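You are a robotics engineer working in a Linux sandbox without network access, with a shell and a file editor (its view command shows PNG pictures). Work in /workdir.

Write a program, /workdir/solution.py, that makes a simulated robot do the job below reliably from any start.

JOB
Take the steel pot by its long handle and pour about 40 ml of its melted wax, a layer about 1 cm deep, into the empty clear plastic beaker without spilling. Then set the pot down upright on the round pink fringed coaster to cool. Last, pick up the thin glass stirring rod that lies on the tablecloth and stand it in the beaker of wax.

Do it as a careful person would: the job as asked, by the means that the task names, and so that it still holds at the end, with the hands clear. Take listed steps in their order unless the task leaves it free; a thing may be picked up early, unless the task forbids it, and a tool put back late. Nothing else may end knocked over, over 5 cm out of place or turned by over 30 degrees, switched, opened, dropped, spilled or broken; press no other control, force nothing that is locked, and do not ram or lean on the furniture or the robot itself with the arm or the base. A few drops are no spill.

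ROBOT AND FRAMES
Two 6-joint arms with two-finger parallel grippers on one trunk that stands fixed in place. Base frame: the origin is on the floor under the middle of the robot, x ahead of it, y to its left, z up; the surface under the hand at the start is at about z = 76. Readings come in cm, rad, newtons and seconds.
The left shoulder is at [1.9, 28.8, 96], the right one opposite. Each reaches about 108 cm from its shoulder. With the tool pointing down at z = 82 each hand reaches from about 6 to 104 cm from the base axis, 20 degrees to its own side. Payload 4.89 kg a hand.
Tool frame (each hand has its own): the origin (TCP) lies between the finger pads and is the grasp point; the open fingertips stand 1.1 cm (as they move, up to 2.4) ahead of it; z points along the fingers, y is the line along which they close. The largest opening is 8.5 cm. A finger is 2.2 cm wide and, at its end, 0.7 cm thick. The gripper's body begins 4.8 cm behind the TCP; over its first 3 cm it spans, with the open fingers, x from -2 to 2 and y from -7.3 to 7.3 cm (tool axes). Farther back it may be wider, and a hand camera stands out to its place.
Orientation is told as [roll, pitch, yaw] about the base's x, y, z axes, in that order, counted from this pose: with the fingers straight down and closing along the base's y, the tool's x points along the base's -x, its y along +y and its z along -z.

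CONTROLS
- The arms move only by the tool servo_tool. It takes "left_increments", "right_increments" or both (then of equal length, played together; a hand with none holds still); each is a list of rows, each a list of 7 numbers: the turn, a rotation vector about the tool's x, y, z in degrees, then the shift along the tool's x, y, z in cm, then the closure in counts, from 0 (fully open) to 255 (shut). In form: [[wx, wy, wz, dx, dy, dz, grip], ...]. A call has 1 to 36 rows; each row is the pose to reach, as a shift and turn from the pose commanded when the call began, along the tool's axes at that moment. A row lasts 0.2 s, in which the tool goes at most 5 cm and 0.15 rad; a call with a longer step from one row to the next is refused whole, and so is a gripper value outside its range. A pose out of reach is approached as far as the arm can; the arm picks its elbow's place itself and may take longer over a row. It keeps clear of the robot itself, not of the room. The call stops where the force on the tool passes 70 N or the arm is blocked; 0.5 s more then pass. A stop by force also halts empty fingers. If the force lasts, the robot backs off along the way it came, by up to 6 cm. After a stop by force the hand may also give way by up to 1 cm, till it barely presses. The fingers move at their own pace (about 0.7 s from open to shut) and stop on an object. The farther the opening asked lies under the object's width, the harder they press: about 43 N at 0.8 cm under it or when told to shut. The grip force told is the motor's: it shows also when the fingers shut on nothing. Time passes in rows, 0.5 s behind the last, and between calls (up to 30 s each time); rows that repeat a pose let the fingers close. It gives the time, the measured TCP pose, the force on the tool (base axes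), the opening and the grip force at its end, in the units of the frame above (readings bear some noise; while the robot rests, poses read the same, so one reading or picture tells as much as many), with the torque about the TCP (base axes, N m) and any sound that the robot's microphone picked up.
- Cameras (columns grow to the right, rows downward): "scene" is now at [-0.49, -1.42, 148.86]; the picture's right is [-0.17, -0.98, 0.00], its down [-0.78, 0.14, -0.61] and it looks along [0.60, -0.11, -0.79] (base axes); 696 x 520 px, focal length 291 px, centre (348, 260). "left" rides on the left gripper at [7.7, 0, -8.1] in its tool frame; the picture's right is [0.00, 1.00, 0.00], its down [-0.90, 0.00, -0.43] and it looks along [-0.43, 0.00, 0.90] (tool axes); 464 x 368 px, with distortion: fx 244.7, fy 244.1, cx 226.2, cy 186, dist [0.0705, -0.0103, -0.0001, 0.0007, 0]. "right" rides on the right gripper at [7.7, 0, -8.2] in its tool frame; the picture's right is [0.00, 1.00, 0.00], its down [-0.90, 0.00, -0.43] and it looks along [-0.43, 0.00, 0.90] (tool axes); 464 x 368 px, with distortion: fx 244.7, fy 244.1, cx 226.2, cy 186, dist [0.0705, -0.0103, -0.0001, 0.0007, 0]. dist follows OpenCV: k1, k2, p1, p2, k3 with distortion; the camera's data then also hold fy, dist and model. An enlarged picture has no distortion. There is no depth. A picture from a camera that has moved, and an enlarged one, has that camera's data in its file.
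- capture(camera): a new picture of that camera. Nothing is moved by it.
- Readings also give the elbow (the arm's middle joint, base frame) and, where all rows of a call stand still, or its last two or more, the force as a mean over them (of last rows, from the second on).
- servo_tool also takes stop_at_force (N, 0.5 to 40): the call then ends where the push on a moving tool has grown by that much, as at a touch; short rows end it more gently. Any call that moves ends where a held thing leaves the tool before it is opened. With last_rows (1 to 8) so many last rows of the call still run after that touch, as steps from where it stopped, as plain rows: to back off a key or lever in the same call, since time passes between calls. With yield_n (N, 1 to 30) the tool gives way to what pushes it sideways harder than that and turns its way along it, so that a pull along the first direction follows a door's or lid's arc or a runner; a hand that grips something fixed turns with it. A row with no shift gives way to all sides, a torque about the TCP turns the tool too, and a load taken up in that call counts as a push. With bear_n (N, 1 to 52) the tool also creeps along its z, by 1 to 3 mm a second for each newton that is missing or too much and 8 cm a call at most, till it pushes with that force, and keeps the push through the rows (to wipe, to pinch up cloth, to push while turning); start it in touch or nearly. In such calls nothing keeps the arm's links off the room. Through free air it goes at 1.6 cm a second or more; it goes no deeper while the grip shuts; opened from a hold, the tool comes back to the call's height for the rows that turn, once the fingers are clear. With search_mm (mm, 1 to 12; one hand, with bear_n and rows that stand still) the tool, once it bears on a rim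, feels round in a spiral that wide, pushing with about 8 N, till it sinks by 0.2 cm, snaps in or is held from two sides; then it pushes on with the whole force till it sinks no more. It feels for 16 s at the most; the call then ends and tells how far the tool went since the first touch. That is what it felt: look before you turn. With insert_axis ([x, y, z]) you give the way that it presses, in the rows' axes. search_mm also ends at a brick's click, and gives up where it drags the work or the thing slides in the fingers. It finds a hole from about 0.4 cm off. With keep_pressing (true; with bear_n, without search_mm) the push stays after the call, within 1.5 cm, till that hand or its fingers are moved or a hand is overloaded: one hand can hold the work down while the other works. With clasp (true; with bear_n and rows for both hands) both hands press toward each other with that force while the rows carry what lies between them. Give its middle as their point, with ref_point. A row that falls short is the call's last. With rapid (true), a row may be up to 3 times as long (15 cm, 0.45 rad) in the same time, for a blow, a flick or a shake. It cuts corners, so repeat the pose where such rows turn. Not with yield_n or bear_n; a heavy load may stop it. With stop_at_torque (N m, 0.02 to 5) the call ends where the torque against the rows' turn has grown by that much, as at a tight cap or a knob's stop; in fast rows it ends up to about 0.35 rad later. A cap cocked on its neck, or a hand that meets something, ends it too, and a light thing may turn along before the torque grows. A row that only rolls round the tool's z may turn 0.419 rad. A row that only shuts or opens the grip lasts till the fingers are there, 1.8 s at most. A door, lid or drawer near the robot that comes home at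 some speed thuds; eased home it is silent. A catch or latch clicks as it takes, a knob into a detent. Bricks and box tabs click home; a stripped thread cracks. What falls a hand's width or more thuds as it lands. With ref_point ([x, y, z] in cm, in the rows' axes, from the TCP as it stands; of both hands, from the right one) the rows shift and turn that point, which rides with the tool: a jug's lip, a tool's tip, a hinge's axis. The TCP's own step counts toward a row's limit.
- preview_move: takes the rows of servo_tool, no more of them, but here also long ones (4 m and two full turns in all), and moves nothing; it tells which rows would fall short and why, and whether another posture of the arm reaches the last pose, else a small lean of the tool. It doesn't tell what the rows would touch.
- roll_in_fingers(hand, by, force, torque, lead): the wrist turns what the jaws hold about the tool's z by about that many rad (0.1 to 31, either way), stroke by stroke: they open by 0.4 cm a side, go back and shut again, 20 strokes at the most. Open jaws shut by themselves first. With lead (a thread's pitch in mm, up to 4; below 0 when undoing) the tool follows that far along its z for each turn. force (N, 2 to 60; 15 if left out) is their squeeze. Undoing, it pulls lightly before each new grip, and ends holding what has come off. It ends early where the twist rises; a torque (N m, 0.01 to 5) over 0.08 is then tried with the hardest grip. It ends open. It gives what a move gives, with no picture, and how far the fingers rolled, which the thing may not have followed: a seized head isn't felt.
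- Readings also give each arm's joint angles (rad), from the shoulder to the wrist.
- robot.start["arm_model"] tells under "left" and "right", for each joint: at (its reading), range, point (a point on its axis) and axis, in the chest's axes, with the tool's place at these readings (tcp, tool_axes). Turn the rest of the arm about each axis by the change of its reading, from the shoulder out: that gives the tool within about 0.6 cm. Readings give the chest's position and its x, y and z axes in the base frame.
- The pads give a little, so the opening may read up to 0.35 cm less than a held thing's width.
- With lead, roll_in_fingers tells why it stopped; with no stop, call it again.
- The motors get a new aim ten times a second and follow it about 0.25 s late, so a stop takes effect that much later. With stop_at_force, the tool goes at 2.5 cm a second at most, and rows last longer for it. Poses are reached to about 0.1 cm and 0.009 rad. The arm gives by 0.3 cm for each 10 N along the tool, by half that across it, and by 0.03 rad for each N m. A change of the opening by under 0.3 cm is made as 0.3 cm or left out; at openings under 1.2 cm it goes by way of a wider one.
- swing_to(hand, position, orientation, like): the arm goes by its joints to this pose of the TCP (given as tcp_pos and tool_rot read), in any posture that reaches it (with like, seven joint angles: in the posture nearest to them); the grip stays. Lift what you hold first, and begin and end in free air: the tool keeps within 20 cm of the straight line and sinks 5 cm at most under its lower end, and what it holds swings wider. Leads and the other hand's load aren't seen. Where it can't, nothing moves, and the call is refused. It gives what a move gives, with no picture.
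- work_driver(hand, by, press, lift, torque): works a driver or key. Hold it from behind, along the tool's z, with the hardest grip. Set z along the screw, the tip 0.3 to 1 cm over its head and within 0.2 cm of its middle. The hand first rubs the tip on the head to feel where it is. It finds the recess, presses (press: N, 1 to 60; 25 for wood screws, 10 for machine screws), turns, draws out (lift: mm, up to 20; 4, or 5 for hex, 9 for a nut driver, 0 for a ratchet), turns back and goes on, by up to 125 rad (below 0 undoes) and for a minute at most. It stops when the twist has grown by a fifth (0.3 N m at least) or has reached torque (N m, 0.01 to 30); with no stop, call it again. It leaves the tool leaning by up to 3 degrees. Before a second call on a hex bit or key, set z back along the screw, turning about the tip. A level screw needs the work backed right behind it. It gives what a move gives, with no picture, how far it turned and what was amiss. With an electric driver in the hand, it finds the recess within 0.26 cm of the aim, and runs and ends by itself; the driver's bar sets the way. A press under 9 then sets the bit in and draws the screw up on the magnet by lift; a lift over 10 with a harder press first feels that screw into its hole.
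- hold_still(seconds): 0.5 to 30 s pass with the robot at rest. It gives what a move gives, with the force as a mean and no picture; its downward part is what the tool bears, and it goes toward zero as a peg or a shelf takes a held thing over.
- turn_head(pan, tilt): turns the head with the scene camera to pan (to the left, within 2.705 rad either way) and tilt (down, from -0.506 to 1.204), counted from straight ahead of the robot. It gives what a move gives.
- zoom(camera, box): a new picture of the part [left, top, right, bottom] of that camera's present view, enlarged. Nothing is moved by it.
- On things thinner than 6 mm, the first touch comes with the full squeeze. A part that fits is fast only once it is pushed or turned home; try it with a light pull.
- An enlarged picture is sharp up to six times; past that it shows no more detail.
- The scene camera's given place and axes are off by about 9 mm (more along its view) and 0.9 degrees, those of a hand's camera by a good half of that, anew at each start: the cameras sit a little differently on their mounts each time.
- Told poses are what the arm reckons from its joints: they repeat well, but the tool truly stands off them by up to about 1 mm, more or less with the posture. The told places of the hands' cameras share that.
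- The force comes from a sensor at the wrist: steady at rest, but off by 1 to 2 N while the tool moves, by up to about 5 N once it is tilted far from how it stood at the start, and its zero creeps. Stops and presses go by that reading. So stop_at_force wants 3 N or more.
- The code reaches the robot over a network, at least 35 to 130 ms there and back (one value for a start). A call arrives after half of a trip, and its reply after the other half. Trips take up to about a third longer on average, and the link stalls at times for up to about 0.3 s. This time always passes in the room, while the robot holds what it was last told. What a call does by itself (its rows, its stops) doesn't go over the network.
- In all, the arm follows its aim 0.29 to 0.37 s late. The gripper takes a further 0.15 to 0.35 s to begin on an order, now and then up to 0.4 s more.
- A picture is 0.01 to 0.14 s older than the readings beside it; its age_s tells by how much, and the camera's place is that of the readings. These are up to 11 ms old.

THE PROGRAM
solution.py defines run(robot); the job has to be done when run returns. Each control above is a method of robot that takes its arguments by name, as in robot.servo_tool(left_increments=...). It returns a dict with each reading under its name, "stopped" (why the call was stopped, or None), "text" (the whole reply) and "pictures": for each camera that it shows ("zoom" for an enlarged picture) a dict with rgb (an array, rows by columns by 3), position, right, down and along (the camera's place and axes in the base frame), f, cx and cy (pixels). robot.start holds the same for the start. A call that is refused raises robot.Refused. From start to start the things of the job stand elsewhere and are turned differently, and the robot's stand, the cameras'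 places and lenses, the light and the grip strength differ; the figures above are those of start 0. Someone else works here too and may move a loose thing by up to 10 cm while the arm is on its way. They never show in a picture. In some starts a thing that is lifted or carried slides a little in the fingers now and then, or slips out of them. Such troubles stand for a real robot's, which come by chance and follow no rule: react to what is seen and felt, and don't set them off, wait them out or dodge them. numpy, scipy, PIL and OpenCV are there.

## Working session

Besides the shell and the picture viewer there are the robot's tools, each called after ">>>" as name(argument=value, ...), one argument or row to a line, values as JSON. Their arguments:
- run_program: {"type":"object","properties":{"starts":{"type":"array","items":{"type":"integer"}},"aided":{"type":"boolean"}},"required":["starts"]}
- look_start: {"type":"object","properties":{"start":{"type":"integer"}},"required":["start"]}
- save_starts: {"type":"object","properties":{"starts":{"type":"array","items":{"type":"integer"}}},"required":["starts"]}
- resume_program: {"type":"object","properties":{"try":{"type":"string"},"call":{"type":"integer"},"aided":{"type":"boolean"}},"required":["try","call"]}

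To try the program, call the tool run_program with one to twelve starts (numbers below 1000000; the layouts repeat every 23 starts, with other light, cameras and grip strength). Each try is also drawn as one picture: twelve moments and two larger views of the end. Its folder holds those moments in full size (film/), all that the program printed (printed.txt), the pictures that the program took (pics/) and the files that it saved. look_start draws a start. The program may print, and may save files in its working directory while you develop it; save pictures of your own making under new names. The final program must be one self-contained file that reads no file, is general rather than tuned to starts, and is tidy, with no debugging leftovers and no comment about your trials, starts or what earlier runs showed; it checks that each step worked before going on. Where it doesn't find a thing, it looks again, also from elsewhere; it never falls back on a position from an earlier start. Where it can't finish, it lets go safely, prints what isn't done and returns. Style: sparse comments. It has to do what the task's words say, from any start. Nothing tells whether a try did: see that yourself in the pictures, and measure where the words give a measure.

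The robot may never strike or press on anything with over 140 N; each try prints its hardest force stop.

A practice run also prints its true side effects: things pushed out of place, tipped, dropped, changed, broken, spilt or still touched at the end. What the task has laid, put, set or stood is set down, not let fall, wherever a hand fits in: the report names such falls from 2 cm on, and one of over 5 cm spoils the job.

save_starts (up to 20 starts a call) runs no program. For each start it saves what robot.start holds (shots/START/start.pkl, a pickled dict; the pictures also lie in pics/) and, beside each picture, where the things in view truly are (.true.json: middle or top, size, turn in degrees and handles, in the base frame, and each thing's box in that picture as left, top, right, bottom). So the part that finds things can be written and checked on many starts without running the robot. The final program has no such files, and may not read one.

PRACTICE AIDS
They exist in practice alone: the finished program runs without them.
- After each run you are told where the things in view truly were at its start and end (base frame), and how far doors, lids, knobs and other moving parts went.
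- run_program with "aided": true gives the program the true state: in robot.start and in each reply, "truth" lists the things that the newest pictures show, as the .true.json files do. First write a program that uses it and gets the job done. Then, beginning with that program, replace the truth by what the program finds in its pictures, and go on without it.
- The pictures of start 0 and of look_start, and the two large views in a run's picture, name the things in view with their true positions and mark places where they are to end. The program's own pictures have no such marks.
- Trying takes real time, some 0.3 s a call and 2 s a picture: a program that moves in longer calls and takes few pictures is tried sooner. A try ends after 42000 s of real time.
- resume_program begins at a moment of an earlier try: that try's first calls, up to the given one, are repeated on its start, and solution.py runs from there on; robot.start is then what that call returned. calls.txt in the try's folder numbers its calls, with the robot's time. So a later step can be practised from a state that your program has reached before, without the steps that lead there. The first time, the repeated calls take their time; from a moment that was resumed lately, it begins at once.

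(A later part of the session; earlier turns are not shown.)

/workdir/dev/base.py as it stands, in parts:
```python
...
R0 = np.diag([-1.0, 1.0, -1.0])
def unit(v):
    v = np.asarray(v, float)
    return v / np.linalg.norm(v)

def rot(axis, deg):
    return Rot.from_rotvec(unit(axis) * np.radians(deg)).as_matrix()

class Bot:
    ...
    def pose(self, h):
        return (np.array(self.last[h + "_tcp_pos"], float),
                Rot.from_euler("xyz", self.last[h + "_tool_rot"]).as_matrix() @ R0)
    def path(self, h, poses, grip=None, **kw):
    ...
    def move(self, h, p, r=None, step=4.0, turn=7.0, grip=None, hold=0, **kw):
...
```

>>> run_program(
  starts=[0],
  aided=true,
)

```text
start 0: the program ran to its end; ended at 10 s after 17 calls; force stops 0; side effects: none; picture: runs/003_start0/film.png
truly, at the start (base frame, cm): melting pot middle [78.2, 12.4, 86.4], turned -109.0 degrees; plastic beaker middle [76.8, -5.5, 81.6], turned -132.0 degrees; fringed coaster middle [52.3, -2.5, 76.2], turned 61.0 degrees; glass stirring rod middle [43.0, -23.0, 76.2], turned -90.0 degrees; wax beaker top [76.8, -5.5, 77.5], turned -132.0 degrees; power strip switch middle [61.9, 26.2, 79.0], turned to 12.0 degrees (shut -12.0, open 12.0); hot plate plug middle [70.0, 26.3, 79.0], turned -90.0 degrees; empty tealight tin middle [77.5, 30.6, 86.8], turned -93.0 degrees; power strip middle [66.3, 26.3, 77.4], turned -90.0 degrees; hot plate cord middle [63.8, 20.7, 74.9]; paper tissue middle [68.1, -21.4, 76.7], its own corners [[68.5, -16.4, 76.6], [68.1, -16.4, 76.6], [68.1, -16.4, 76.7], [68.5, -16.5, 76.7]], 29% lying open; paper tissue middle [67.4, -20.2, 76.5], its own corners [[68.8, -15.4, 76.2], [68.4, -15.4, 76.2], [68.4, -15.4, 76.3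], [68.8, -15.5, 76.4]], 28% lying open; empty tealight tin middle [80.1, 29.5, 87.2], turned -80.0 degrees; paper tissue middle [67.3, -18.7, 76.2], its own corners [[69.5, -14.2, 76.0], [69.1, -14.1, 76.1], [69.0, -14.1, 76.1], [69.4, -14.3, 76.2]], 29% lying open; empty tealight tin middle [75.0, 34.6, 85.5], turned -90.0 degrees; empty tealight tin middle [74.9, 37.8, 87.0], turned -107.0 degrees
truly, at the end (base frame, cm): melting pot middle [78.2, 12.4, 86.4], turned -109.0 degrees; plastic beaker middle [76.8, -5.5, 81.6], turned -132.0 degrees; fringed coaster middle [52.3, -2.5, 76.2], turned 61.0 degrees; glass stirring rod middle [43.0, -23.0, 76.2], turned -90.0 degrees; wax beaker top [76.8, -5.5, 77.5], turned -132.0 degrees; paper tissue middle [67.4, -20.2, 76.5], its own corners [[68.8, -15.4, 76.2], [68.4, -15.4, 76.2], [68.4, -15.4, 76.3], [68.8, -15.5, 76.4]], 28% lying open; paper tissue middle [67.3, -18.7, 76.2], its own corners [[69.5, -14.2, 76.0], [69.1, -14.1, 76.1], [69.0, -14.1, 76.1], [69.4, -14.3, 76.2]], 29% lying open; paper tissue middle [68.1, -21.4, 76.7], its own corners [[68.5, -16.4, 76.6], [68.1, -16.4, 76.6], [68.1, -16.4, 76.7], [68.5, -16.5, 76.7]], 29% lying open; power strip switch middle [61.9, 26.2, 79.0], turned to 12.0 degrees (shut -12.0, open 12.0); empty tealight tin middle [74.9, 37.8, 87.0], turned -107.0 degrees; empty tealight tin middle [77.5, 30.6, 86.8], turned -93.0 degrees; empty tealight tin middle [75.0, 34.6, 85.5], turned -90.0 degrees; hot plate plug middle [70.0, 26.3, 79.0], turned -90.0 degrees; empty tealight tin middle [80.1, 29.5, 87.2], turned -80.0 degrees; power strip middle [66.3, 26.3, 77.4], turned -90.0 degrees; empty tealight tin middle [78.6, 35.2, 86.0], turned 172.0 degrees
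truly, parts that move: power strip switch turns from -12 (shut) to 12 (open) degrees: 12 at the start, 12 to 12 on the way, 12 at the end; heat dial turns from 0 (shut) to 180 (open) degrees: 0 at the start, 0 to 0 on the way, 0 at the end
<class 'list'> [{'name': 'melting pot', 'centre': [78.2, 12.4, 86.4], 'size': [12.4, 28.9, 6.5], 'yaw': -109.0, 'tilt': 0, 'foot_top_z': [83.2, 89.7], 'handles': [[70.1, 15.2, 89.1]]}, {'name': 'plastic beaker', 'centre': [76.8, -5.5, 81.6], 'size': [7.3, 7.1, 9.1], 'yaw': -132.0, 'tilt': 0, 'foot_top_z': [77.1, 8
5.78 times; it has an f, cx and cy of its own
{'position': array([ -0.49,  -1.43, 148.86]), 'right': array([-0.1731, -0.9849,  0.    ]), 'down': array([-0.7814,  0.1374, -0.6087]), 'along': array([ 0.5995, -0.1054, -0.7934]), 'f': 1683.9, 'cx': 856.7, 'cy': 606.7, 'age_s': 0.042, 'rgb': (520, 696, 3)}
8.67 times; it has an f, cx and cy of its own
{'position': array([ -0.49,  -1.42, 148.86]), 'right': array([-0.1731, -0.9849,  0.    ]), 'down': array([-0.7814,  0.1373, -0.6087]), 'along': array([ 0.5995, -0.1054, -0.7934]), 'f': 2525.8, 'cx': 583.7, 'cy': 753.1, 'age_s': 0.036, 'rgb': (520, 696, 3)}
6.50 times; it has an f, cx and cy of its own
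{'position': array([ -0.49,  -1.42, 148.86]), 'right': array([-0.1731, -0.9849,  0.    ]), 'down': array([-0.7814,  0.1373, -0.6087]), 'along': array([ 0.5995, -0.1054, -0.7934]), 'f': 1894.4, 'cx': 46.4, 'cy': 97.5, 'age_s': 0.019, 'rgb': (520, 696, 3)}
6.50 times; it has an f, cx and cy of its own
{'position': array([ -0.49,  -1.42, 148.86]), 'right': array([-0.1731, -0.9849,  0.    ]), 'down': array([-0.7814,  0.1373, -0.6087]), 'along': array([ 0.5995, -0.1054, -0.7934]), 'f': 1894.4, 'cx': 528.7, 'cy': 191.1, 'age_s': 0.022, 'rgb': (520, 696, 3)}
time_s: 1.9
left_tcp_pos: [68.06, 15.03, 101.96]
left_tool_rot: [0.0, 0.002, 0.0]
left_wrist_force: [-0.2, -0.3, 0.7]
left_ft_torque: [0.03, -0.02, 0.0]
left_grip_width: 8.52
left_grasp_force: 0.0
left_joint angles: [0.209, 0.438, 0.0, 1.346, 1.782, 1.569, 0.209]
left_elbow: [23.5, 37.61, 134.51]
right_tcp_pos: [59.42, -28.05, 113.23]
right_tool_rot: [-0.002, 0.0, 0.0]
right_wrist_force: [-0.3, -0.3, -0.4]
right_ft_torque: [0.02, -0.05, -0.01]
right_grip_width: 8.52
right_grasp_force: 0.0
right_joint angles: [0.01, 0.103, 0.0, 1.489, 1.592, 1.573, 0.01]
right_elbow: [10.4, -41.3, 138.31]
left joints allow a turn about the tool's z of: [3.142, -2.793]
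chest position: [0.02, -0.01, 95.98]
chest axes: [[1.0, 0.0, 0.0], [0.0, 1.0, 0.0001], [0.0, -0.0001, 1.0]]
head pan, tilt: [-0.175, 0.916] dict_keys([])
```

```bash
cd /workdir; ls -R runs/003_start0; cat runs/003_start0/calls.txt; cat > dev/mont.py <<'EOF'
import sys,cv2,numpy as np
def mont(files,out,cols=2,w=696,h=520):
    ims=[]
    for f in files:
        im=cv2.imread(f) if isinstance(f,str) else f
        s=min(w/im.shape[1],h/im.shape[0])
        im=cv2.resize(im,None,fx=s,fy=s,interpolation=cv2.INTER_CUBIC if s>1 else cv2.INTER_AREA)
        c=np.zeros((h,w,3),np.uint8); c[:im.shape[0],:im.shape[1]]=im[:h,:w]
        if isinstance(f,str): cv2.putText(c,'/'.join(f.split('/')[-3::2]),(4,14),0,0.45,(0,0,255),1)
        ims.append(c)
    while len(ims)%cols: ims.append(np.zeros((h,w,3),np.uint8))
    cv2.imwrite(out,np.vstack([np.hstack(ims[i:i+cols]) for i in range(0,len(ims),cols)]))
if __name__=='__main__':
    cols=int(sys.argv[2].split(':')[0]); w=int(sys.argv[2].split(':')[1]) if ':' in sys.argv[2] else 696
    mont(sys.argv[3:],sys.argv[1],cols,w,int(w*0.78))
EOF
python3 dev/mont.py view/a.png 2 $(ls runs/003_start0/pics/*.png | grep -v 000_ | head -4); python3 dev/mont.py view/b.png 2 $(ls runs/003_start0/pics/*.png | grep -v 000_ | tail -n +5 | head -4);  python3 dev/mont.py view/c.png 2 $(ls runs/003_start0/pics/*.png | grep -v 000_ | tail -n +9 | head -4)
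```

```text
runs/003_start0:
calls.txt
film
film.png
pics
printed.txt
solution.py

runs/003_start0/film:
00_0s.png
01_0s.png
02_0s.png
03_6s.png
04_6s.png
05_6s.png
06_6s.png
07_6s.png
08_6s.png
09_10s.png
10_10s.png
11_10s.png

runs/003_start0/pics:
000_left.json
000_left.png
000_right.json
000_right.png
000_scene.json
000_scene.png
001_zoom.json
001_zoom.png
002_zoom.json
002_zoom.png
003_zoom.json
003_zoom.png
004_zoom.json
004_zoom.png
006_left.json
006_left.png
007_zoom.json
007_zoom.png
009_left.json
009_left.png
010_zoom.json
010_zoom.png
014_right.json
014_right.png
015_zoom.json
015_zoom.png
017_right.json
017_right.png
018_zoom.json
018_zoom.png
1 0.1 s zoom
2 0.1 s zoom
3 0.2 s zoom
4 0.2 s zoom
5 1.9 s servo_tool
6 1.9 s capture
7 2.0 s zoom
8 3.9 s servo_tool
9 3.9 s capture
10 4.0 s zoom
11 5.9 s servo_tool
12 8.1 s servo_tool
13 8.2 s capture
14 8.2 s zoom
15 10.3 s servo_tool
16 10.3 s capture
17 10.4 s zoom
```

View /workdir/view/a.png

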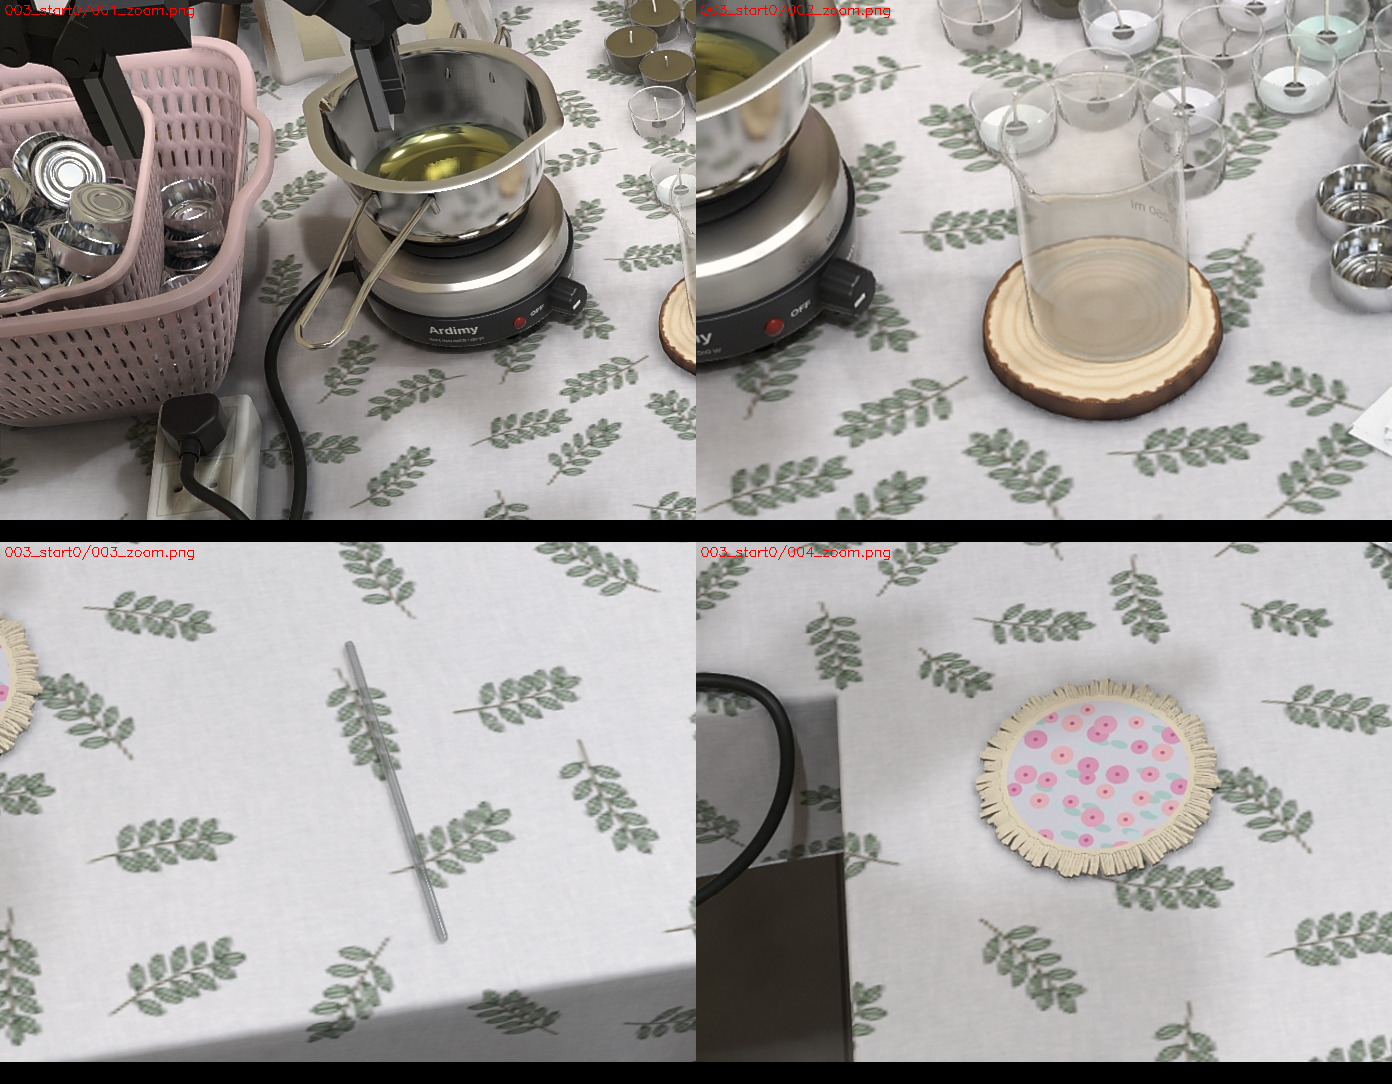

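View /workdir/view/b.png

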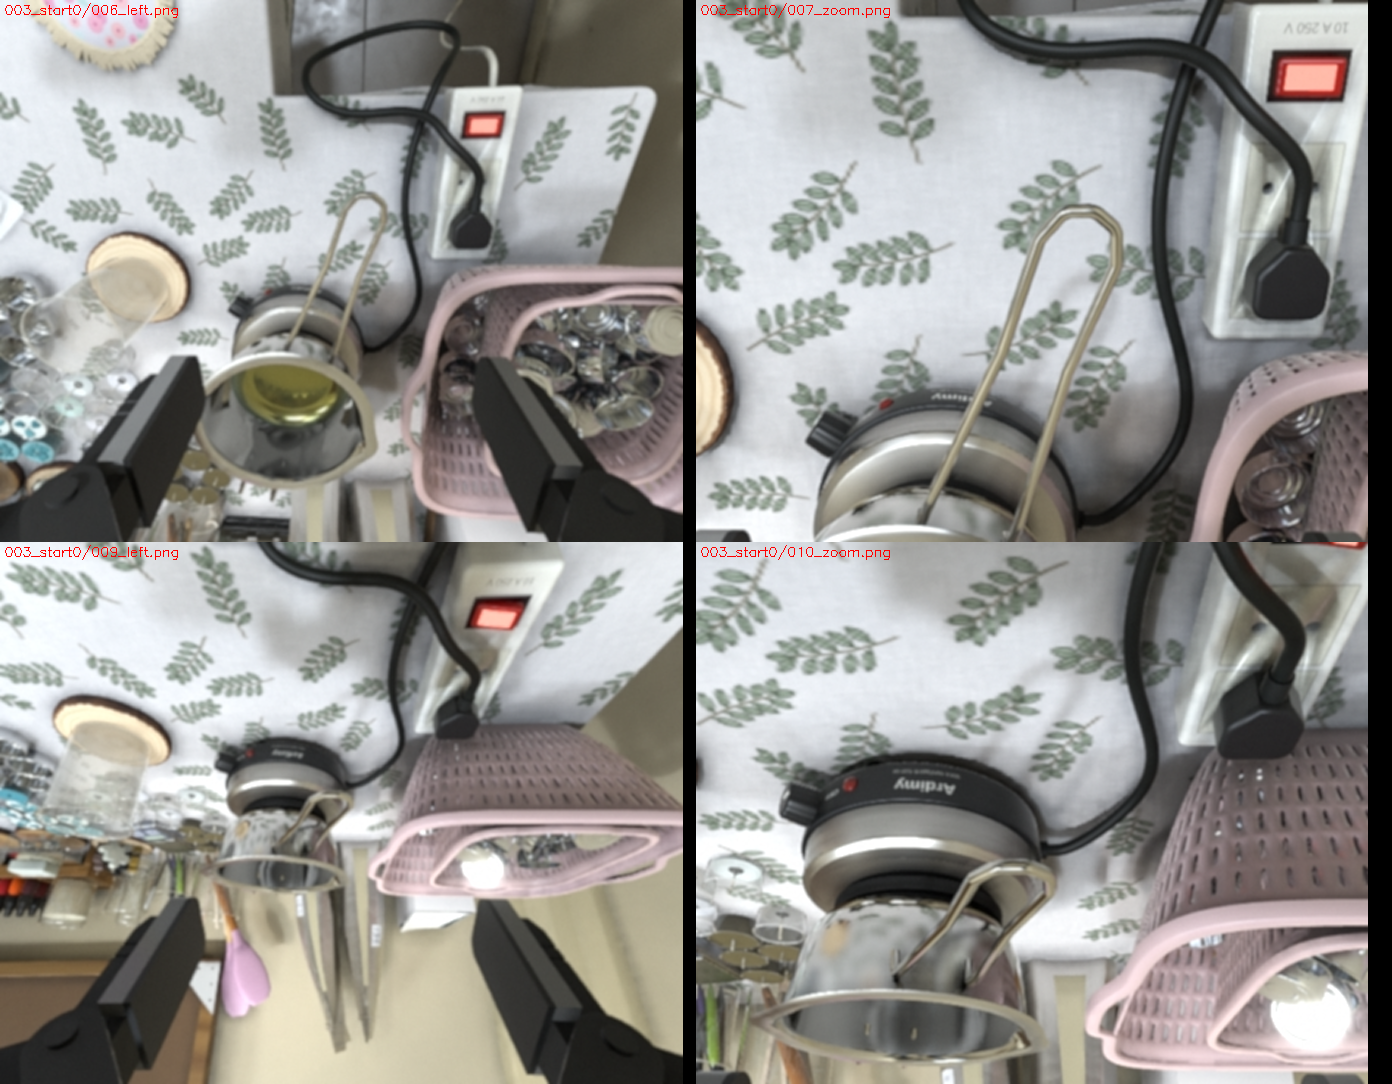

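View /workdir/view/c.png

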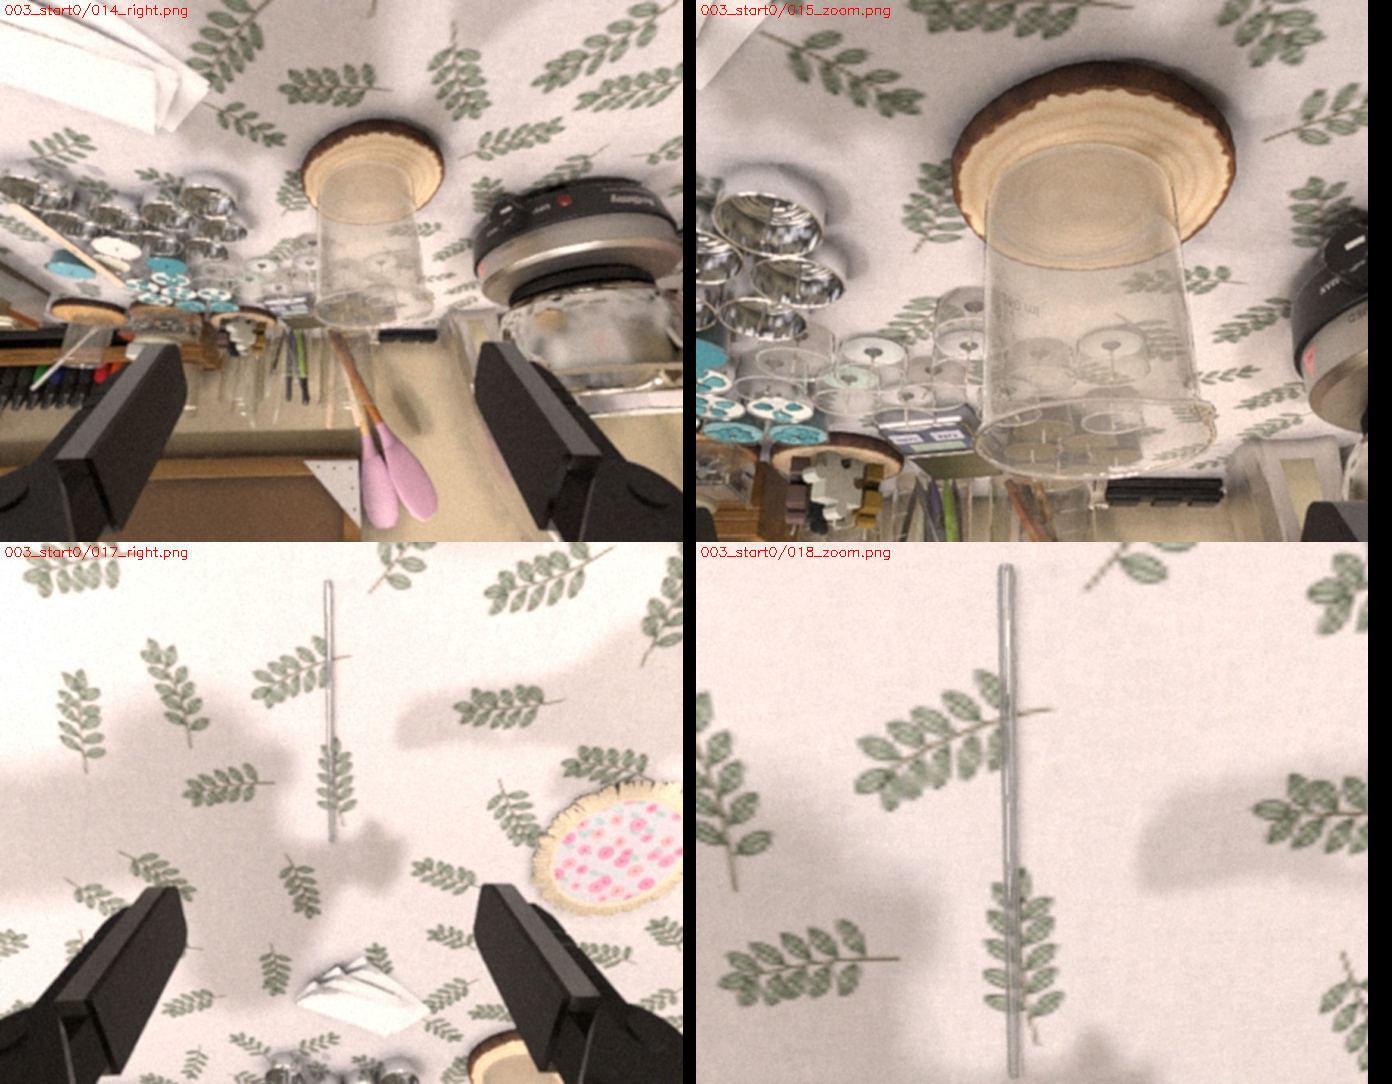

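```bash
cd /workdir; python3 -c "
import pickle,numpy as np,sys
sys.path.insert(0,'dev')
from base import *
ims=[]
for s in range(26):
    d=pickle.load(open(f'shots/{s}/start.pkl','rb'))
    o=[s]
    for h in ['left','right']:
        c=d['pictures'][h]; R=Rot.from_euler('xyz',d[h+'_tool_rot']).as_matrix()@R0
        o+=[np.round(R.T@(c['position']-d[h+'_tcp_pos']),1),np.round(R.T@c['along'],2),c['f'],c['rgb'].shape[:2]]
    c=d['pictures']['scene']; o+=[c['position'],c['f'],c['rgb'].shape[:2],'dist' in c]
    print(*o)
    ims.append(d['pictures']['left']['rgb'][:,:,::-1]); 
from mont import mont
mont(ims[:20],'view/a.png',5,400,318)
"
cat dev/base.py > solution.py; cat >> solution.py <<'EOF'

import pickle
def run(robot):
    b = Bot(robot)
    shots=[]
    def snap(h, zoom=None):
        p=robot.capture(camera=h)['pictures'][h] if zoom is None else robot.zoom(camera=h,box=zoom)['pictures']['zoom']
        p=dict(p); p['tool']=b.pose(h); p['hand']=h; shots.append(p); return p
    def aim(h, target, dist, yaw, pitch):
        R = rot([0,0,1],yaw)@rot([0,1,0],-pitch)@R0
        along = R@unit([-0.43,0,0.9])
        cam = np.array(target)-along*dist
        b.move(h, cam - R@np.array([7.7,0,-8.1]), R, hold=2)
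    b.move('right',[50,-40,110])
    for yaw,pitch in [(0,0),(-50,-20),(50,-20),(0,-40)]:
        aim('left',[55,-3,76],34,yaw,pitch); snap('left')
    b.move('left',[60,15,112],R0)
    for tgt,d,yaw,pitch in [([78,12.5,89],30,-19,-25),([72,14.5,89],22,-19,-25),([83,10.8,89],22,-19,-25),([78,12.5,88],28,-19,10),([78,12.5,88],28,-19,35),([78,12.5,88],28,40,15),([78,12.5,88],30,71,30)]:
        p,_=b.pose('left'); b.move('left',[p[0],p[1],max(p[2],106)])
        aim('left',tgt,d,yaw,pitch); snap('left'); snap('left',[110,94,342,278])
    p,_=b.pose('left'); b.move('left',[p[0],p[1],112])
    pickle.dump(shots,open('shots.pkl','wb'))
EOF
```

```text
0 [ 7.6  0.1 -8.1] [-0.43  0.    0.9 ] 244.7 (368, 464) [ 7.7  0.  -8.1] [-0.43  0.    0.9 ] 244.7 (368, 464) [ -0.49  -1.42 148.86] 291.4 (520, 696) False
1 [ 7.7  0.  -8.1] [-0.43  0.    0.9 ] 244.7 (368, 464) [ 7.6 -0.  -8.1] [-0.43  0.    0.9 ] 244.7 (368, 464) [ -0.74   1.4  148.56] 344.5 (520, 696) False
2 [ 7.7  0.  -8.1] [-0.43  0.    0.9 ] 244.7 (368, 464) [ 7.7  0.  -8.2] [-0.43  0.    0.9 ] 244.7 (368, 464) [  0.2   -1.36 149.79] 289.4 (520, 696) False
3 [ 7.7 -0.  -8.1] [-0.43  0.    0.9 ] 244.7 (368, 464) [ 7.7 -0.1 -8.2] [-0.43  0.    0.9 ] 244.7 (368, 464) [6.000e-02 2.960e+00 1.502e+02] 306.4 (520, 696) False
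4 [ 7.7  0.  -8.1] [-0.43 -0.    0.9 ] 244.7 (368, 464) [ 7.7  0.  -8.1] [-0.43 -0.    0.9 ] 244.7 (368, 464) [  0.17  -0.68 149.63] 340.3 (520, 696) False
5 [ 7.7  0.  -8.1] [-0.43  0.    0.9 ] 244.7 (368, 464) [ 7.7  0.  -8.2] [-0.43 -0.    0.9 ] 244.7 (368, 464) [  0.16   1.44 149.75] 361.5 (520, 696) False
6 [ 7.7 -0.  -8.1] [-0.43  0.    0.9 ] 244.7 (368, 464) [ 7.7  0.  -8.2] [-0.43  0.    0.9 ] 244.7 (368, 464) [ -0.66   1.22 148.62] 282.2 (520, 696) False
7 [ 7.7  0.  -8.1] [-0.43 -0.    0.9 ] 244.7 (368, 464) [ 7.7  0.  -8.2] [-0.43 -0.    0.9 ] 244.7 (368, 464) [ -1.14   2.02 148.27] 301.9 (520, 696) False
8 [ 7.7  0.  -8.1] [-0.43  0.    0.9 ] 244.7 (368, 464) [ 7.7  0.  -8.1] [-0.43  0.    0.9 ] 244.7 (368, 464) [ -1.16   2.52 148.4 ] 292.9 (520, 696) False
9 [ 7.7 -0.  -8.1] [-0.43 -0.    0.9 ] 244.7 (368, 464) [ 7.7 -0.1 -8.2] [-0.43 -0.    0.9 ] 244.7 (368, 464) [  0.16   1.16 149.69] 360.8 (520, 696) False
10 [ 7.7 -0.  -8.1] [-0.43 -0.    0.9 ] 244.7 (368, 464) [ 7.7 -0.  -8.2] [-0.43 -0.    0.9 ] 244.7 (368, 464) [ -0.22   2.68 149.63] 260.5 (520, 696) False
11 [ 7.7  0.  -8.1] [-0.43 -0.    0.9 ] 244.7 (368, 464) [ 7.7  0.  -8.2] [-0.43 -0.    0.9 ] 244.7 (368, 464) [ -0.87   2.33 148.67] 278.5 (520, 696) False
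12 [ 7.7  0.  -8.1] [-0.43  0.    0.9 ] 244.7 (368, 464) [ 7.7  0.  -8.2] [-0.43  0.    0.9 ] 244.7 (368, 464) [1.7000e-01 1.1000e-01 1.4958e+02] 294.5 (520, 696) False
13 [ 7.7 -0.  -8.1] [-0.43  0.    0.9 ] 244.7 (368, 464) [ 7.7 -0.  -8.1] [-0.43  0.    0.9 ] 244.7 (368, 464) [  0.16   1.35 149.71] 296.9 (520, 696) False
14 [ 7.7  0.  -8.1] [-0.43 -0.    0.9 ] 244.7 (368, 464) [ 7.7 -0.  -8.2] [-0.43 -0.    0.9 ] 244.7 (368, 464) [  0.46   1.34 150.21] 266.7 (520, 696) False
15 [ 7.7  0.  -8.1] [-0.43 -0.    0.9 ] 244.7 (368, 464) [ 7.7  0.  -8.2] [-0.43  0.    0.9 ] 244.7 (368, 464) [  0.95  -0.25 150.95] 304.6 (520, 696) False
16 [ 7.7  0.  -8.1] [-0.43 -0.    0.9 ] 244.7 (368, 464) [ 7.7  0.  -8.1] [-0.43 -0.    0.9 ] 244.7 (368, 464) [ -0.34   2.69 149.48] 287.9 (520, 696) False
17 [ 7.6  0.  -8.1] [-0.43 -0.    0.9 ] 244.7 (368, 464) [ 7.7 -0.  -8.2] [-0.43 -0.    0.9 ] 244.7 (368, 464) [-4.0000e-02 -8.5000e-01  1.4934e+02] 347.1 (520, 696) False
18 [ 7.7  0.1 -8.1] [-0.43  0.    0.9 ] 244.7 (368, 464) [ 7.7  0.  -8.2] [-0.43 -0.    0.9 ] 244.7 (368, 464) [ 1.4000e-01 -1.8000e+00  1.4983e+02] 300.0 (520, 696) False
19 [ 7.7 -0.  -8.1] [-0.43 -0.    0.9 ] 244.7 (368, 464) [ 7.7  0.  -8.1] [-0.43 -0.    0.9 ] 244.7 (368, 464) [1.1000e-01 1.1200e+00 1.4959e+02] 280.7 (520, 696) False
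20 [ 7.7 -0.  -8.1] [-0.43 -0.    0.9 ] 244.7 (368, 464) [ 7.7  0.  -8.2] [-0.43  0.    0.9 ] 244.7 (368, 464) [ -0.6    1.58 148.77] 269.1 (520, 696) False
21 [ 7.7  0.  -8.1] [-0.43 -0.    0.9 ] 244.7 (368, 464) [ 7.7  0.  -8.2] [-0.43 -0.    0.9 ] 244.7 (368, 464) [  0.22  -1.06 149.75] 352.3 (520, 696) False
22 [ 7.7  0.  -8.1] [-0.43  0.    0.9 ] 244.7 (368, 464) [ 7.7  0.  -8.1] [-0.43  0.    0.9 ] 244.7 (368, 464) [  0.24   0.26 149.7 ] 260.8 (520, 696) False
23 [ 7.7 -0.  -8.1] [-0.43  0.    0.9 ] 244.7 (368, 464) [ 7.7  0.  -8.1] [-0.43  0.    0.9 ] 244.7 (368, 464) [  0.18  -0.8  149.65] 265.5 (520, 696) False
24 [ 7.7  0.  -8.1] [-0.43 -0.    0.9 ] 244.7 (368, 464) [ 7.7  0.  -8.1] [-0.43 -0.    0.9 ] 244.7 (368, 464) [  0.18   1.03 149.69] 304.8 (520, 696) False
25 [ 7.7 -0.  -8.1] [-0.43  0.    0.9 ] 244.7 (368, 464) [ 7.7 -0.  -8.1] [-0.43  0.    0.9 ] 244.7 (368, 464) [ -0.57  -0.44 148.63] 325.7 (520, 696) False
```

View /workdir/view/a.png

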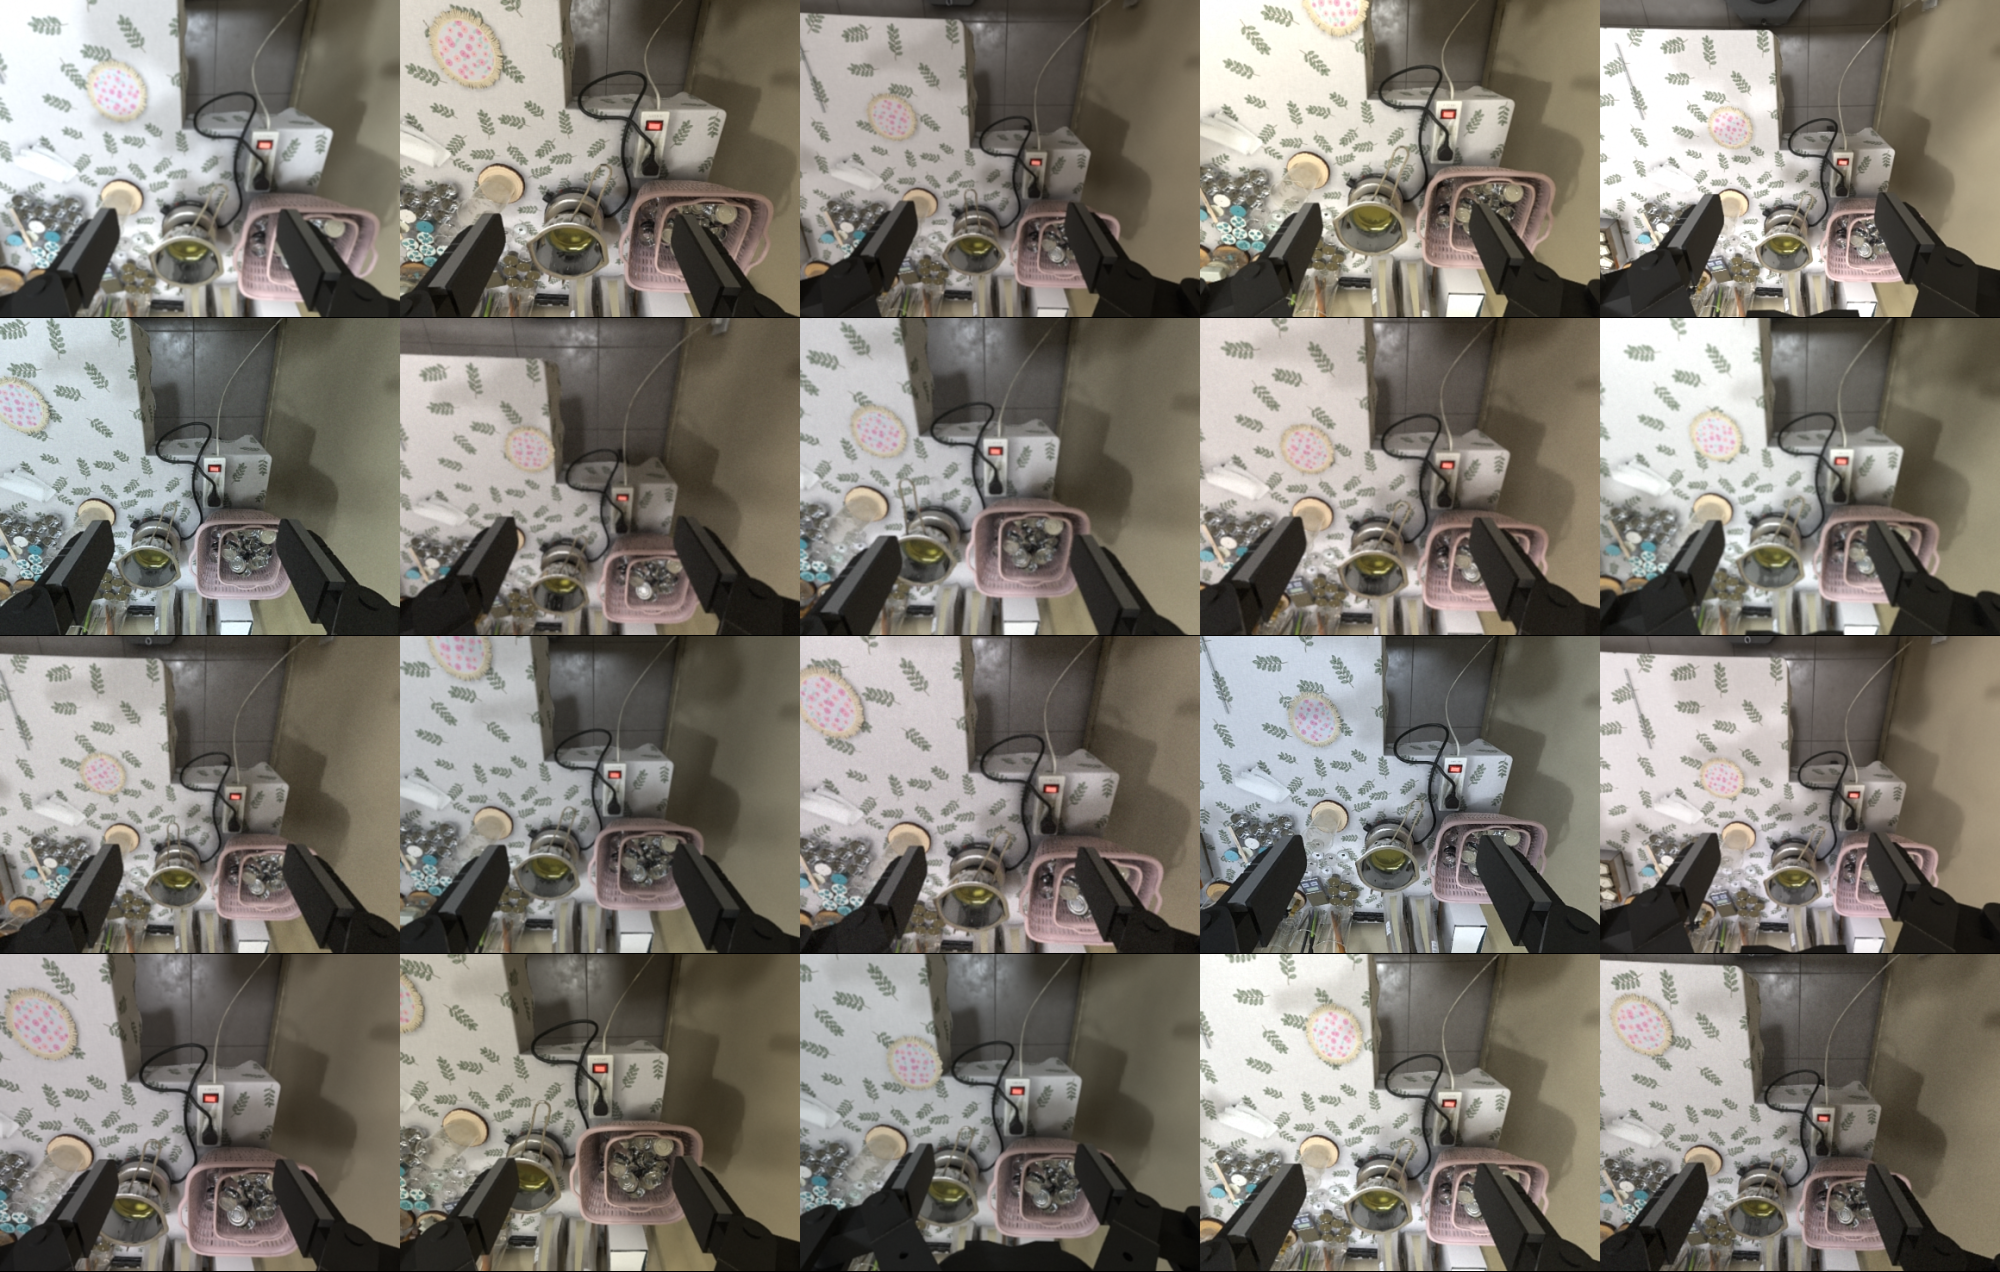

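>>> run_program(
  starts=[0],
  aided=true,
)

```text
start 0: the program ran to its end; ended at 37 s after 39 calls; force stops 0; side effects: none; picture: runs/004_start0/film.png
truly, at the start (base frame, cm): melting pot middle [78.2, 12.4, 86.4], turned -109.0 degrees; plastic beaker middle [76.8, -5.5, 81.6], turned -132.0 degrees; fringed coaster middle [52.3, -2.5, 76.2], turned 61.0 degrees; glass stirring rod middle [43.0, -23.0, 76.2], turned -90.0 degrees; wax beaker top [76.8, -5.5, 77.5], turned -132.0 degrees; power strip switch middle [61.9, 26.2, 79.0], turned to 12.0 degrees (shut -12.0, open 12.0); hot plate plug middle [70.0, 26.3, 79.0], turned -90.0 degrees; empty tealight tin middle [77.5, 30.6, 86.8], turned -93.0 degrees; power strip middle [66.3, 26.3, 77.4], turned -90.0 degrees; hot plate cord middle [63.8, 20.7, 74.9]; paper tissue middle [68.1, -21.4, 76.7], its own corners [[68.5, -16.4, 76.6], [68.1, -16.4, 76.6], [68.1, -16.4, 76.7], [68.5, -16.5, 76.7]], 29% lying open; paper tissue middle [67.4, -20.2, 76.5], its own corners [[68.8, -15.4, 76.2], [68.4, -15.4, 76.2], [68.4, -15.4, 76.3], [68.8, -15.5, 76.4]], 28% lying open; empty tealight tin middle [80.1, 29.5, 87.2], turned -80.0 degrees; paper tissue middle [67.3, -18.7, 76.2], its own corners [[69.5, -14.2, 76.0], [69.1, -14.1, 76.1], [69.0, -14.1, 76.1], [69.4, -14.3, 76.2]], 29% lying open; empty tealight tin middle [75.0, 34.6, 85.5], turned -90.0 degrees; empty tealight tin middle [74.9, 37.8, 87.0], turned -107.0 degrees
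truly, at the end (base frame, cm): melting pot middle [78.2, 12.4, 86.4], turned -109.0 degrees; plastic beaker middle [76.8, -5.5, 81.6], turned -132.0 degrees; fringed coaster middle [52.3, -2.5, 76.2], turned 61.0 degrees; glass stirring rod middle [43.0, -23.0, 76.2], turned -90.0 degrees; wax beaker top [76.8, -5.5, 77.5], turned -132.0 degrees; heat dial middle [78.6, 4.9, 78.2], turned to 0.0 degrees (shut 0.0, open 180.0); hot plate middle [83.0, 11.0, 79.6], turned -90.0 degrees; wood slice coaster middle [76.4, -5.1, 76.5], turned -50.0 degrees; clear tealight cup middle [89.7, -2.8, 77.1], turned -36.0 degrees; wicked tealight tin middle [77.5, -16.8, 77.0], turned 126.0 degrees; empty tealight tin middle [80.1, 29.5, 87.2], turned -80.0 degrees; wicked tealight tin middle [81.4, -16.8, 77.0], turned 172.0 degrees; clear tealight cup middle [90.9, -6.6, 77.1], turned 66.0 degrees; clear tealight cup middle [89.6, -10.3, 77.1], turned 151.0 degrees; empty tealight tin middle [77.5, 30.6, 86.8], turned -93.0 degrees; paper tissue middle [67.3, -18.7, 76.2], its own corners [[69.5, -14.2, 76.0], [69.1, -14.1, 76.1], [69.0, -14.1, 76.1], [69.4, -14.3, 76.2]], 29% lying open
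truly, parts that move: power strip switch turns from -12 (shut) to 12 (open) degrees: 12 at the start, 12 to 12 on the way, 12 at the end; heat dial turns from 0 (shut) to 180 (open) degrees: 0 at the start, 0 to 0 on the way, 0 at the end
```

```bash
cd /workdir; cat > dev/cal.py <<'EOF'
import numpy as np, cv2
from scipy.spatial.transform import Rotation as Rot
from scipy.optimize import least_squares

class View:
    """A picture with its camera; `fix` corrects the mount (turn, shift in the camera's axes)."""
    def __init__(self, pic, fix=None):
        self.rgb = np.ascontiguousarray(pic["rgb"])
        axes = np.array([pic["right"], pic["down"], pic["along"]], float).T
        u, _, vt = np.linalg.svd(axes)
        self.told = (np.array(pic["position"], float), u @ vt)
        self.f = np.array([pic["f"], pic.get("fy", pic["f"])], float)
        self.c = np.array([pic["cx"], pic["cy"]], float)
        self.k = np.array(pic.get("dist", np.zeros(5)), float)
        self.correct(np.zeros(6) if fix is None else fix)
    def correct(self, fix):
        p, r = self.told
        self.p, self.r = p + r @ fix[3:], r @ Rot.from_rotvec(fix[:3]).as_matrix()
    def bend(self, x, y):
        k1, k2, p1, p2, _ = self.k
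        r2 = np.minimum(x * x + y * y, 3.0)
        s = 1 + k1 * r2 + k2 * r2 * r2
        return x * s + 2 * p1 * x * y + p2 * (r2 + 2 * x * x), y * s + p1 * (r2 + 2 * y * y) + 2 * p2 * x * y
    def project(self, pts):
        q = (np.asarray(pts, float) - self.p) @ self.r
        z = np.maximum(q[..., 2], 1e-3)
        return np.stack(self.bend(q[..., 0] / z, q[..., 1] / z), -1) * self.f + self.c + OFF
    def rays(self, uv):
        d = (np.asarray(uv, float) - self.c - OFF) / self.f
        n = d.copy()
        for _ in range(8):
            n += d - np.stack(self.bend(n[..., 0], n[..., 1]), -1)
        return np.concatenate([n, np.ones_like(n[..., :1])], -1) @ self.r.T
    def on_plane(self, uv, z):
        d = self.rays(uv)
        return self.p + d * ((z - self.p[2]) / d[..., 2])[..., None]
    def sample(self, img, pts):
        uv = np.clip(self.project(pts), -1e4, 1e4).astype(np.float32)
        return cv2.remap(img, uv[..., 0], uv[..., 1], cv2.INTER_LINEAR, borderValue=0)
OFF=-0.5

def grid(x0, x1, y0, y1, z, res):
    x, y = np.meshgrid(np.arange(x0, x1, res), np.arange(y0, y1, res), indexing="ij")
    return np.stack([x, y, np.full_like(x, z)], -1)

def match(a, b, g, res, reach):
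    A, B = [v.sample(np.log(cv2.cvtColor(v.rgb, cv2.COLOR_RGB2GRAY).astype(np.float32) + 10), g) for v in (a, b)]
    ok = [cv2.erode((I > np.log(60)).astype(np.uint8), np.ones((5, 5))) for I in (A, B)]
    A, B = [cv2.GaussianBlur(I, (0, 0), 0.8) - cv2.GaussianBlur(I, (0, 0), 4) for I in (A, B)]
    h, s = int(2.4 / res), int(reach / res)
    out = []
    for i in range(h + s, A.shape[0] - h - s, h):
        for j in range(h + s, A.shape[1] - h - s, h):
            w = np.s_[i - h:i + h + 1, j - h:j + h + 1]
            if ok[0][w].mean() < 0.97 or ok[1][w].mean() < 0.9 or A[w].std() < 0.025:
                continue
            m = cv2.matchTemplate(B[i - h - s:i + h + s + 1, j - h - s:j + h + s + 1], A[w], cv2.TM_CCOEFF_NORMED)
            u, v = np.unravel_index(m.argmax(), m.shape)
            if m[u, v] < 0.75 or min(u, v) < 1 or max(u, v) >= 2 * s:
                continue
            du = (m[u + 1, v] - m[u - 1, v]) / (4 * m[u, v] - 2 * m[u + 1, v] - 2 * m[u - 1, v] + 1e-9)
            dv = (m[u, v + 1] - m[u, v - 1]) / (4 * m[u, v] - 2 * m[u, v + 1] - 2 * m[u, v - 1] + 1e-9)
            out.append([g[i, j], g[i, j] + res * np.array([u + du - s, v + dv - s, 0])])
    out = np.array(out).reshape(-1, 2, 3)
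    return a.project(out[:, 0]), b.project(out[:, 1])

def calibrate(views, box, z):
    x = np.r_[np.zeros(6), z]
    def apply(x):
        for v in views: v.correct(x[:6])
    for res, reach in ((0.2, 4.0), (0.12, 0.6)):
        g = grid(*box, x[6], res)
        pairs = [(a, b, *match(a, b, g, res, reach)) for i, a in enumerate(views) for b in views[i + 1:]]
        def gaps(x):
            apply(x)
            return np.concatenate([(a.on_plane(ua, x[6]) - b.on_plane(ub, x[6]))[:, :2].ravel() for a, b, ua, ub in pairs])
        for scale in (0.5, 0.05):
            x = least_squares(lambda x: np.r_[gaps(x), 0.02*x[:3] / 0.01, 0.02*x[3:6] / 0.6], x, loss="cauchy", f_scale=scale, x_scale=[.01]*3+[.5]*4).x
        e = gaps(x)
        print([len(p[2]) for p in pairs], np.round(np.degrees(x[:3]),2), np.round(x[3:],2), np.median(np.abs(e)).round(4), (np.abs(e)<0.1).mean().round(2))
    return x
EOF
python3 -c "
import sys,pickle,time; sys.path.insert(0,'dev')
import cal
from cal import *
S=pickle.load(open('runs/004_start0/shots.pkl','rb'))
for off in (0,-0.5):
    cal.OFF=off
    V=[View(s) for s in S[:4]]
    t=time.time(); x=calibrate(V,(30,80,-30,20),76); print(time.time()-t)
np.save('view/fix0.npy',x)
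from mont import mont
mont([s['rgb'][::-1,::-1,::-1].copy() for s in S[4:10]],'view/a.png',3,660,524)
mont([s['rgb'][::-1,::-1,::-1].copy() for s in S[10:18]],'view/b.png',4,500,400)
"
```

```text
[186, 196, 186, 204, 175, 179] [  0.4  -18.51  -0.12] [-3.000e-02  9.000e-02  3.402e+01  7.597e+01] 0.0338 1.0
[0, 0, 0, 0, 0, 0] [-0. -0.  0.] [ 0.   -0.    0.   75.97] nan nan
2.1583251953125
[185, 195, 183, 204, 178, 177] [  0.35 -18.41  -0.13] [-3.000e-02  9.000e-02  3.402e+01  7.597e+01] 0.0339 1.0
[0, 0, 0, 0, 0, 0] [-0. -0.  0.] [ 0.   -0.    0.   75.97] nan nan
2.2301299571990967
numpy/_core/fromnumeric.py:3860: RuntimeWarning: Mean of empty slice.
  return _methods._mean(a, axis=axis, dtype=dtype,
numpy/_core/_methods.py:144: RuntimeWarning: invalid value encountered in scalar divide
  ret = ret.dtype.type(ret / rcount)
/workdir/dev/cal.py:80: RuntimeWarning: Mean of empty slice.
  print([len(p[2]) for p in pairs], np.round(np.degrees(x[:3]),2), np.round(x[3:],2), np.median(np.abs(e)).round(4), (np.abs(e)<0.1).mean().round(2))
```

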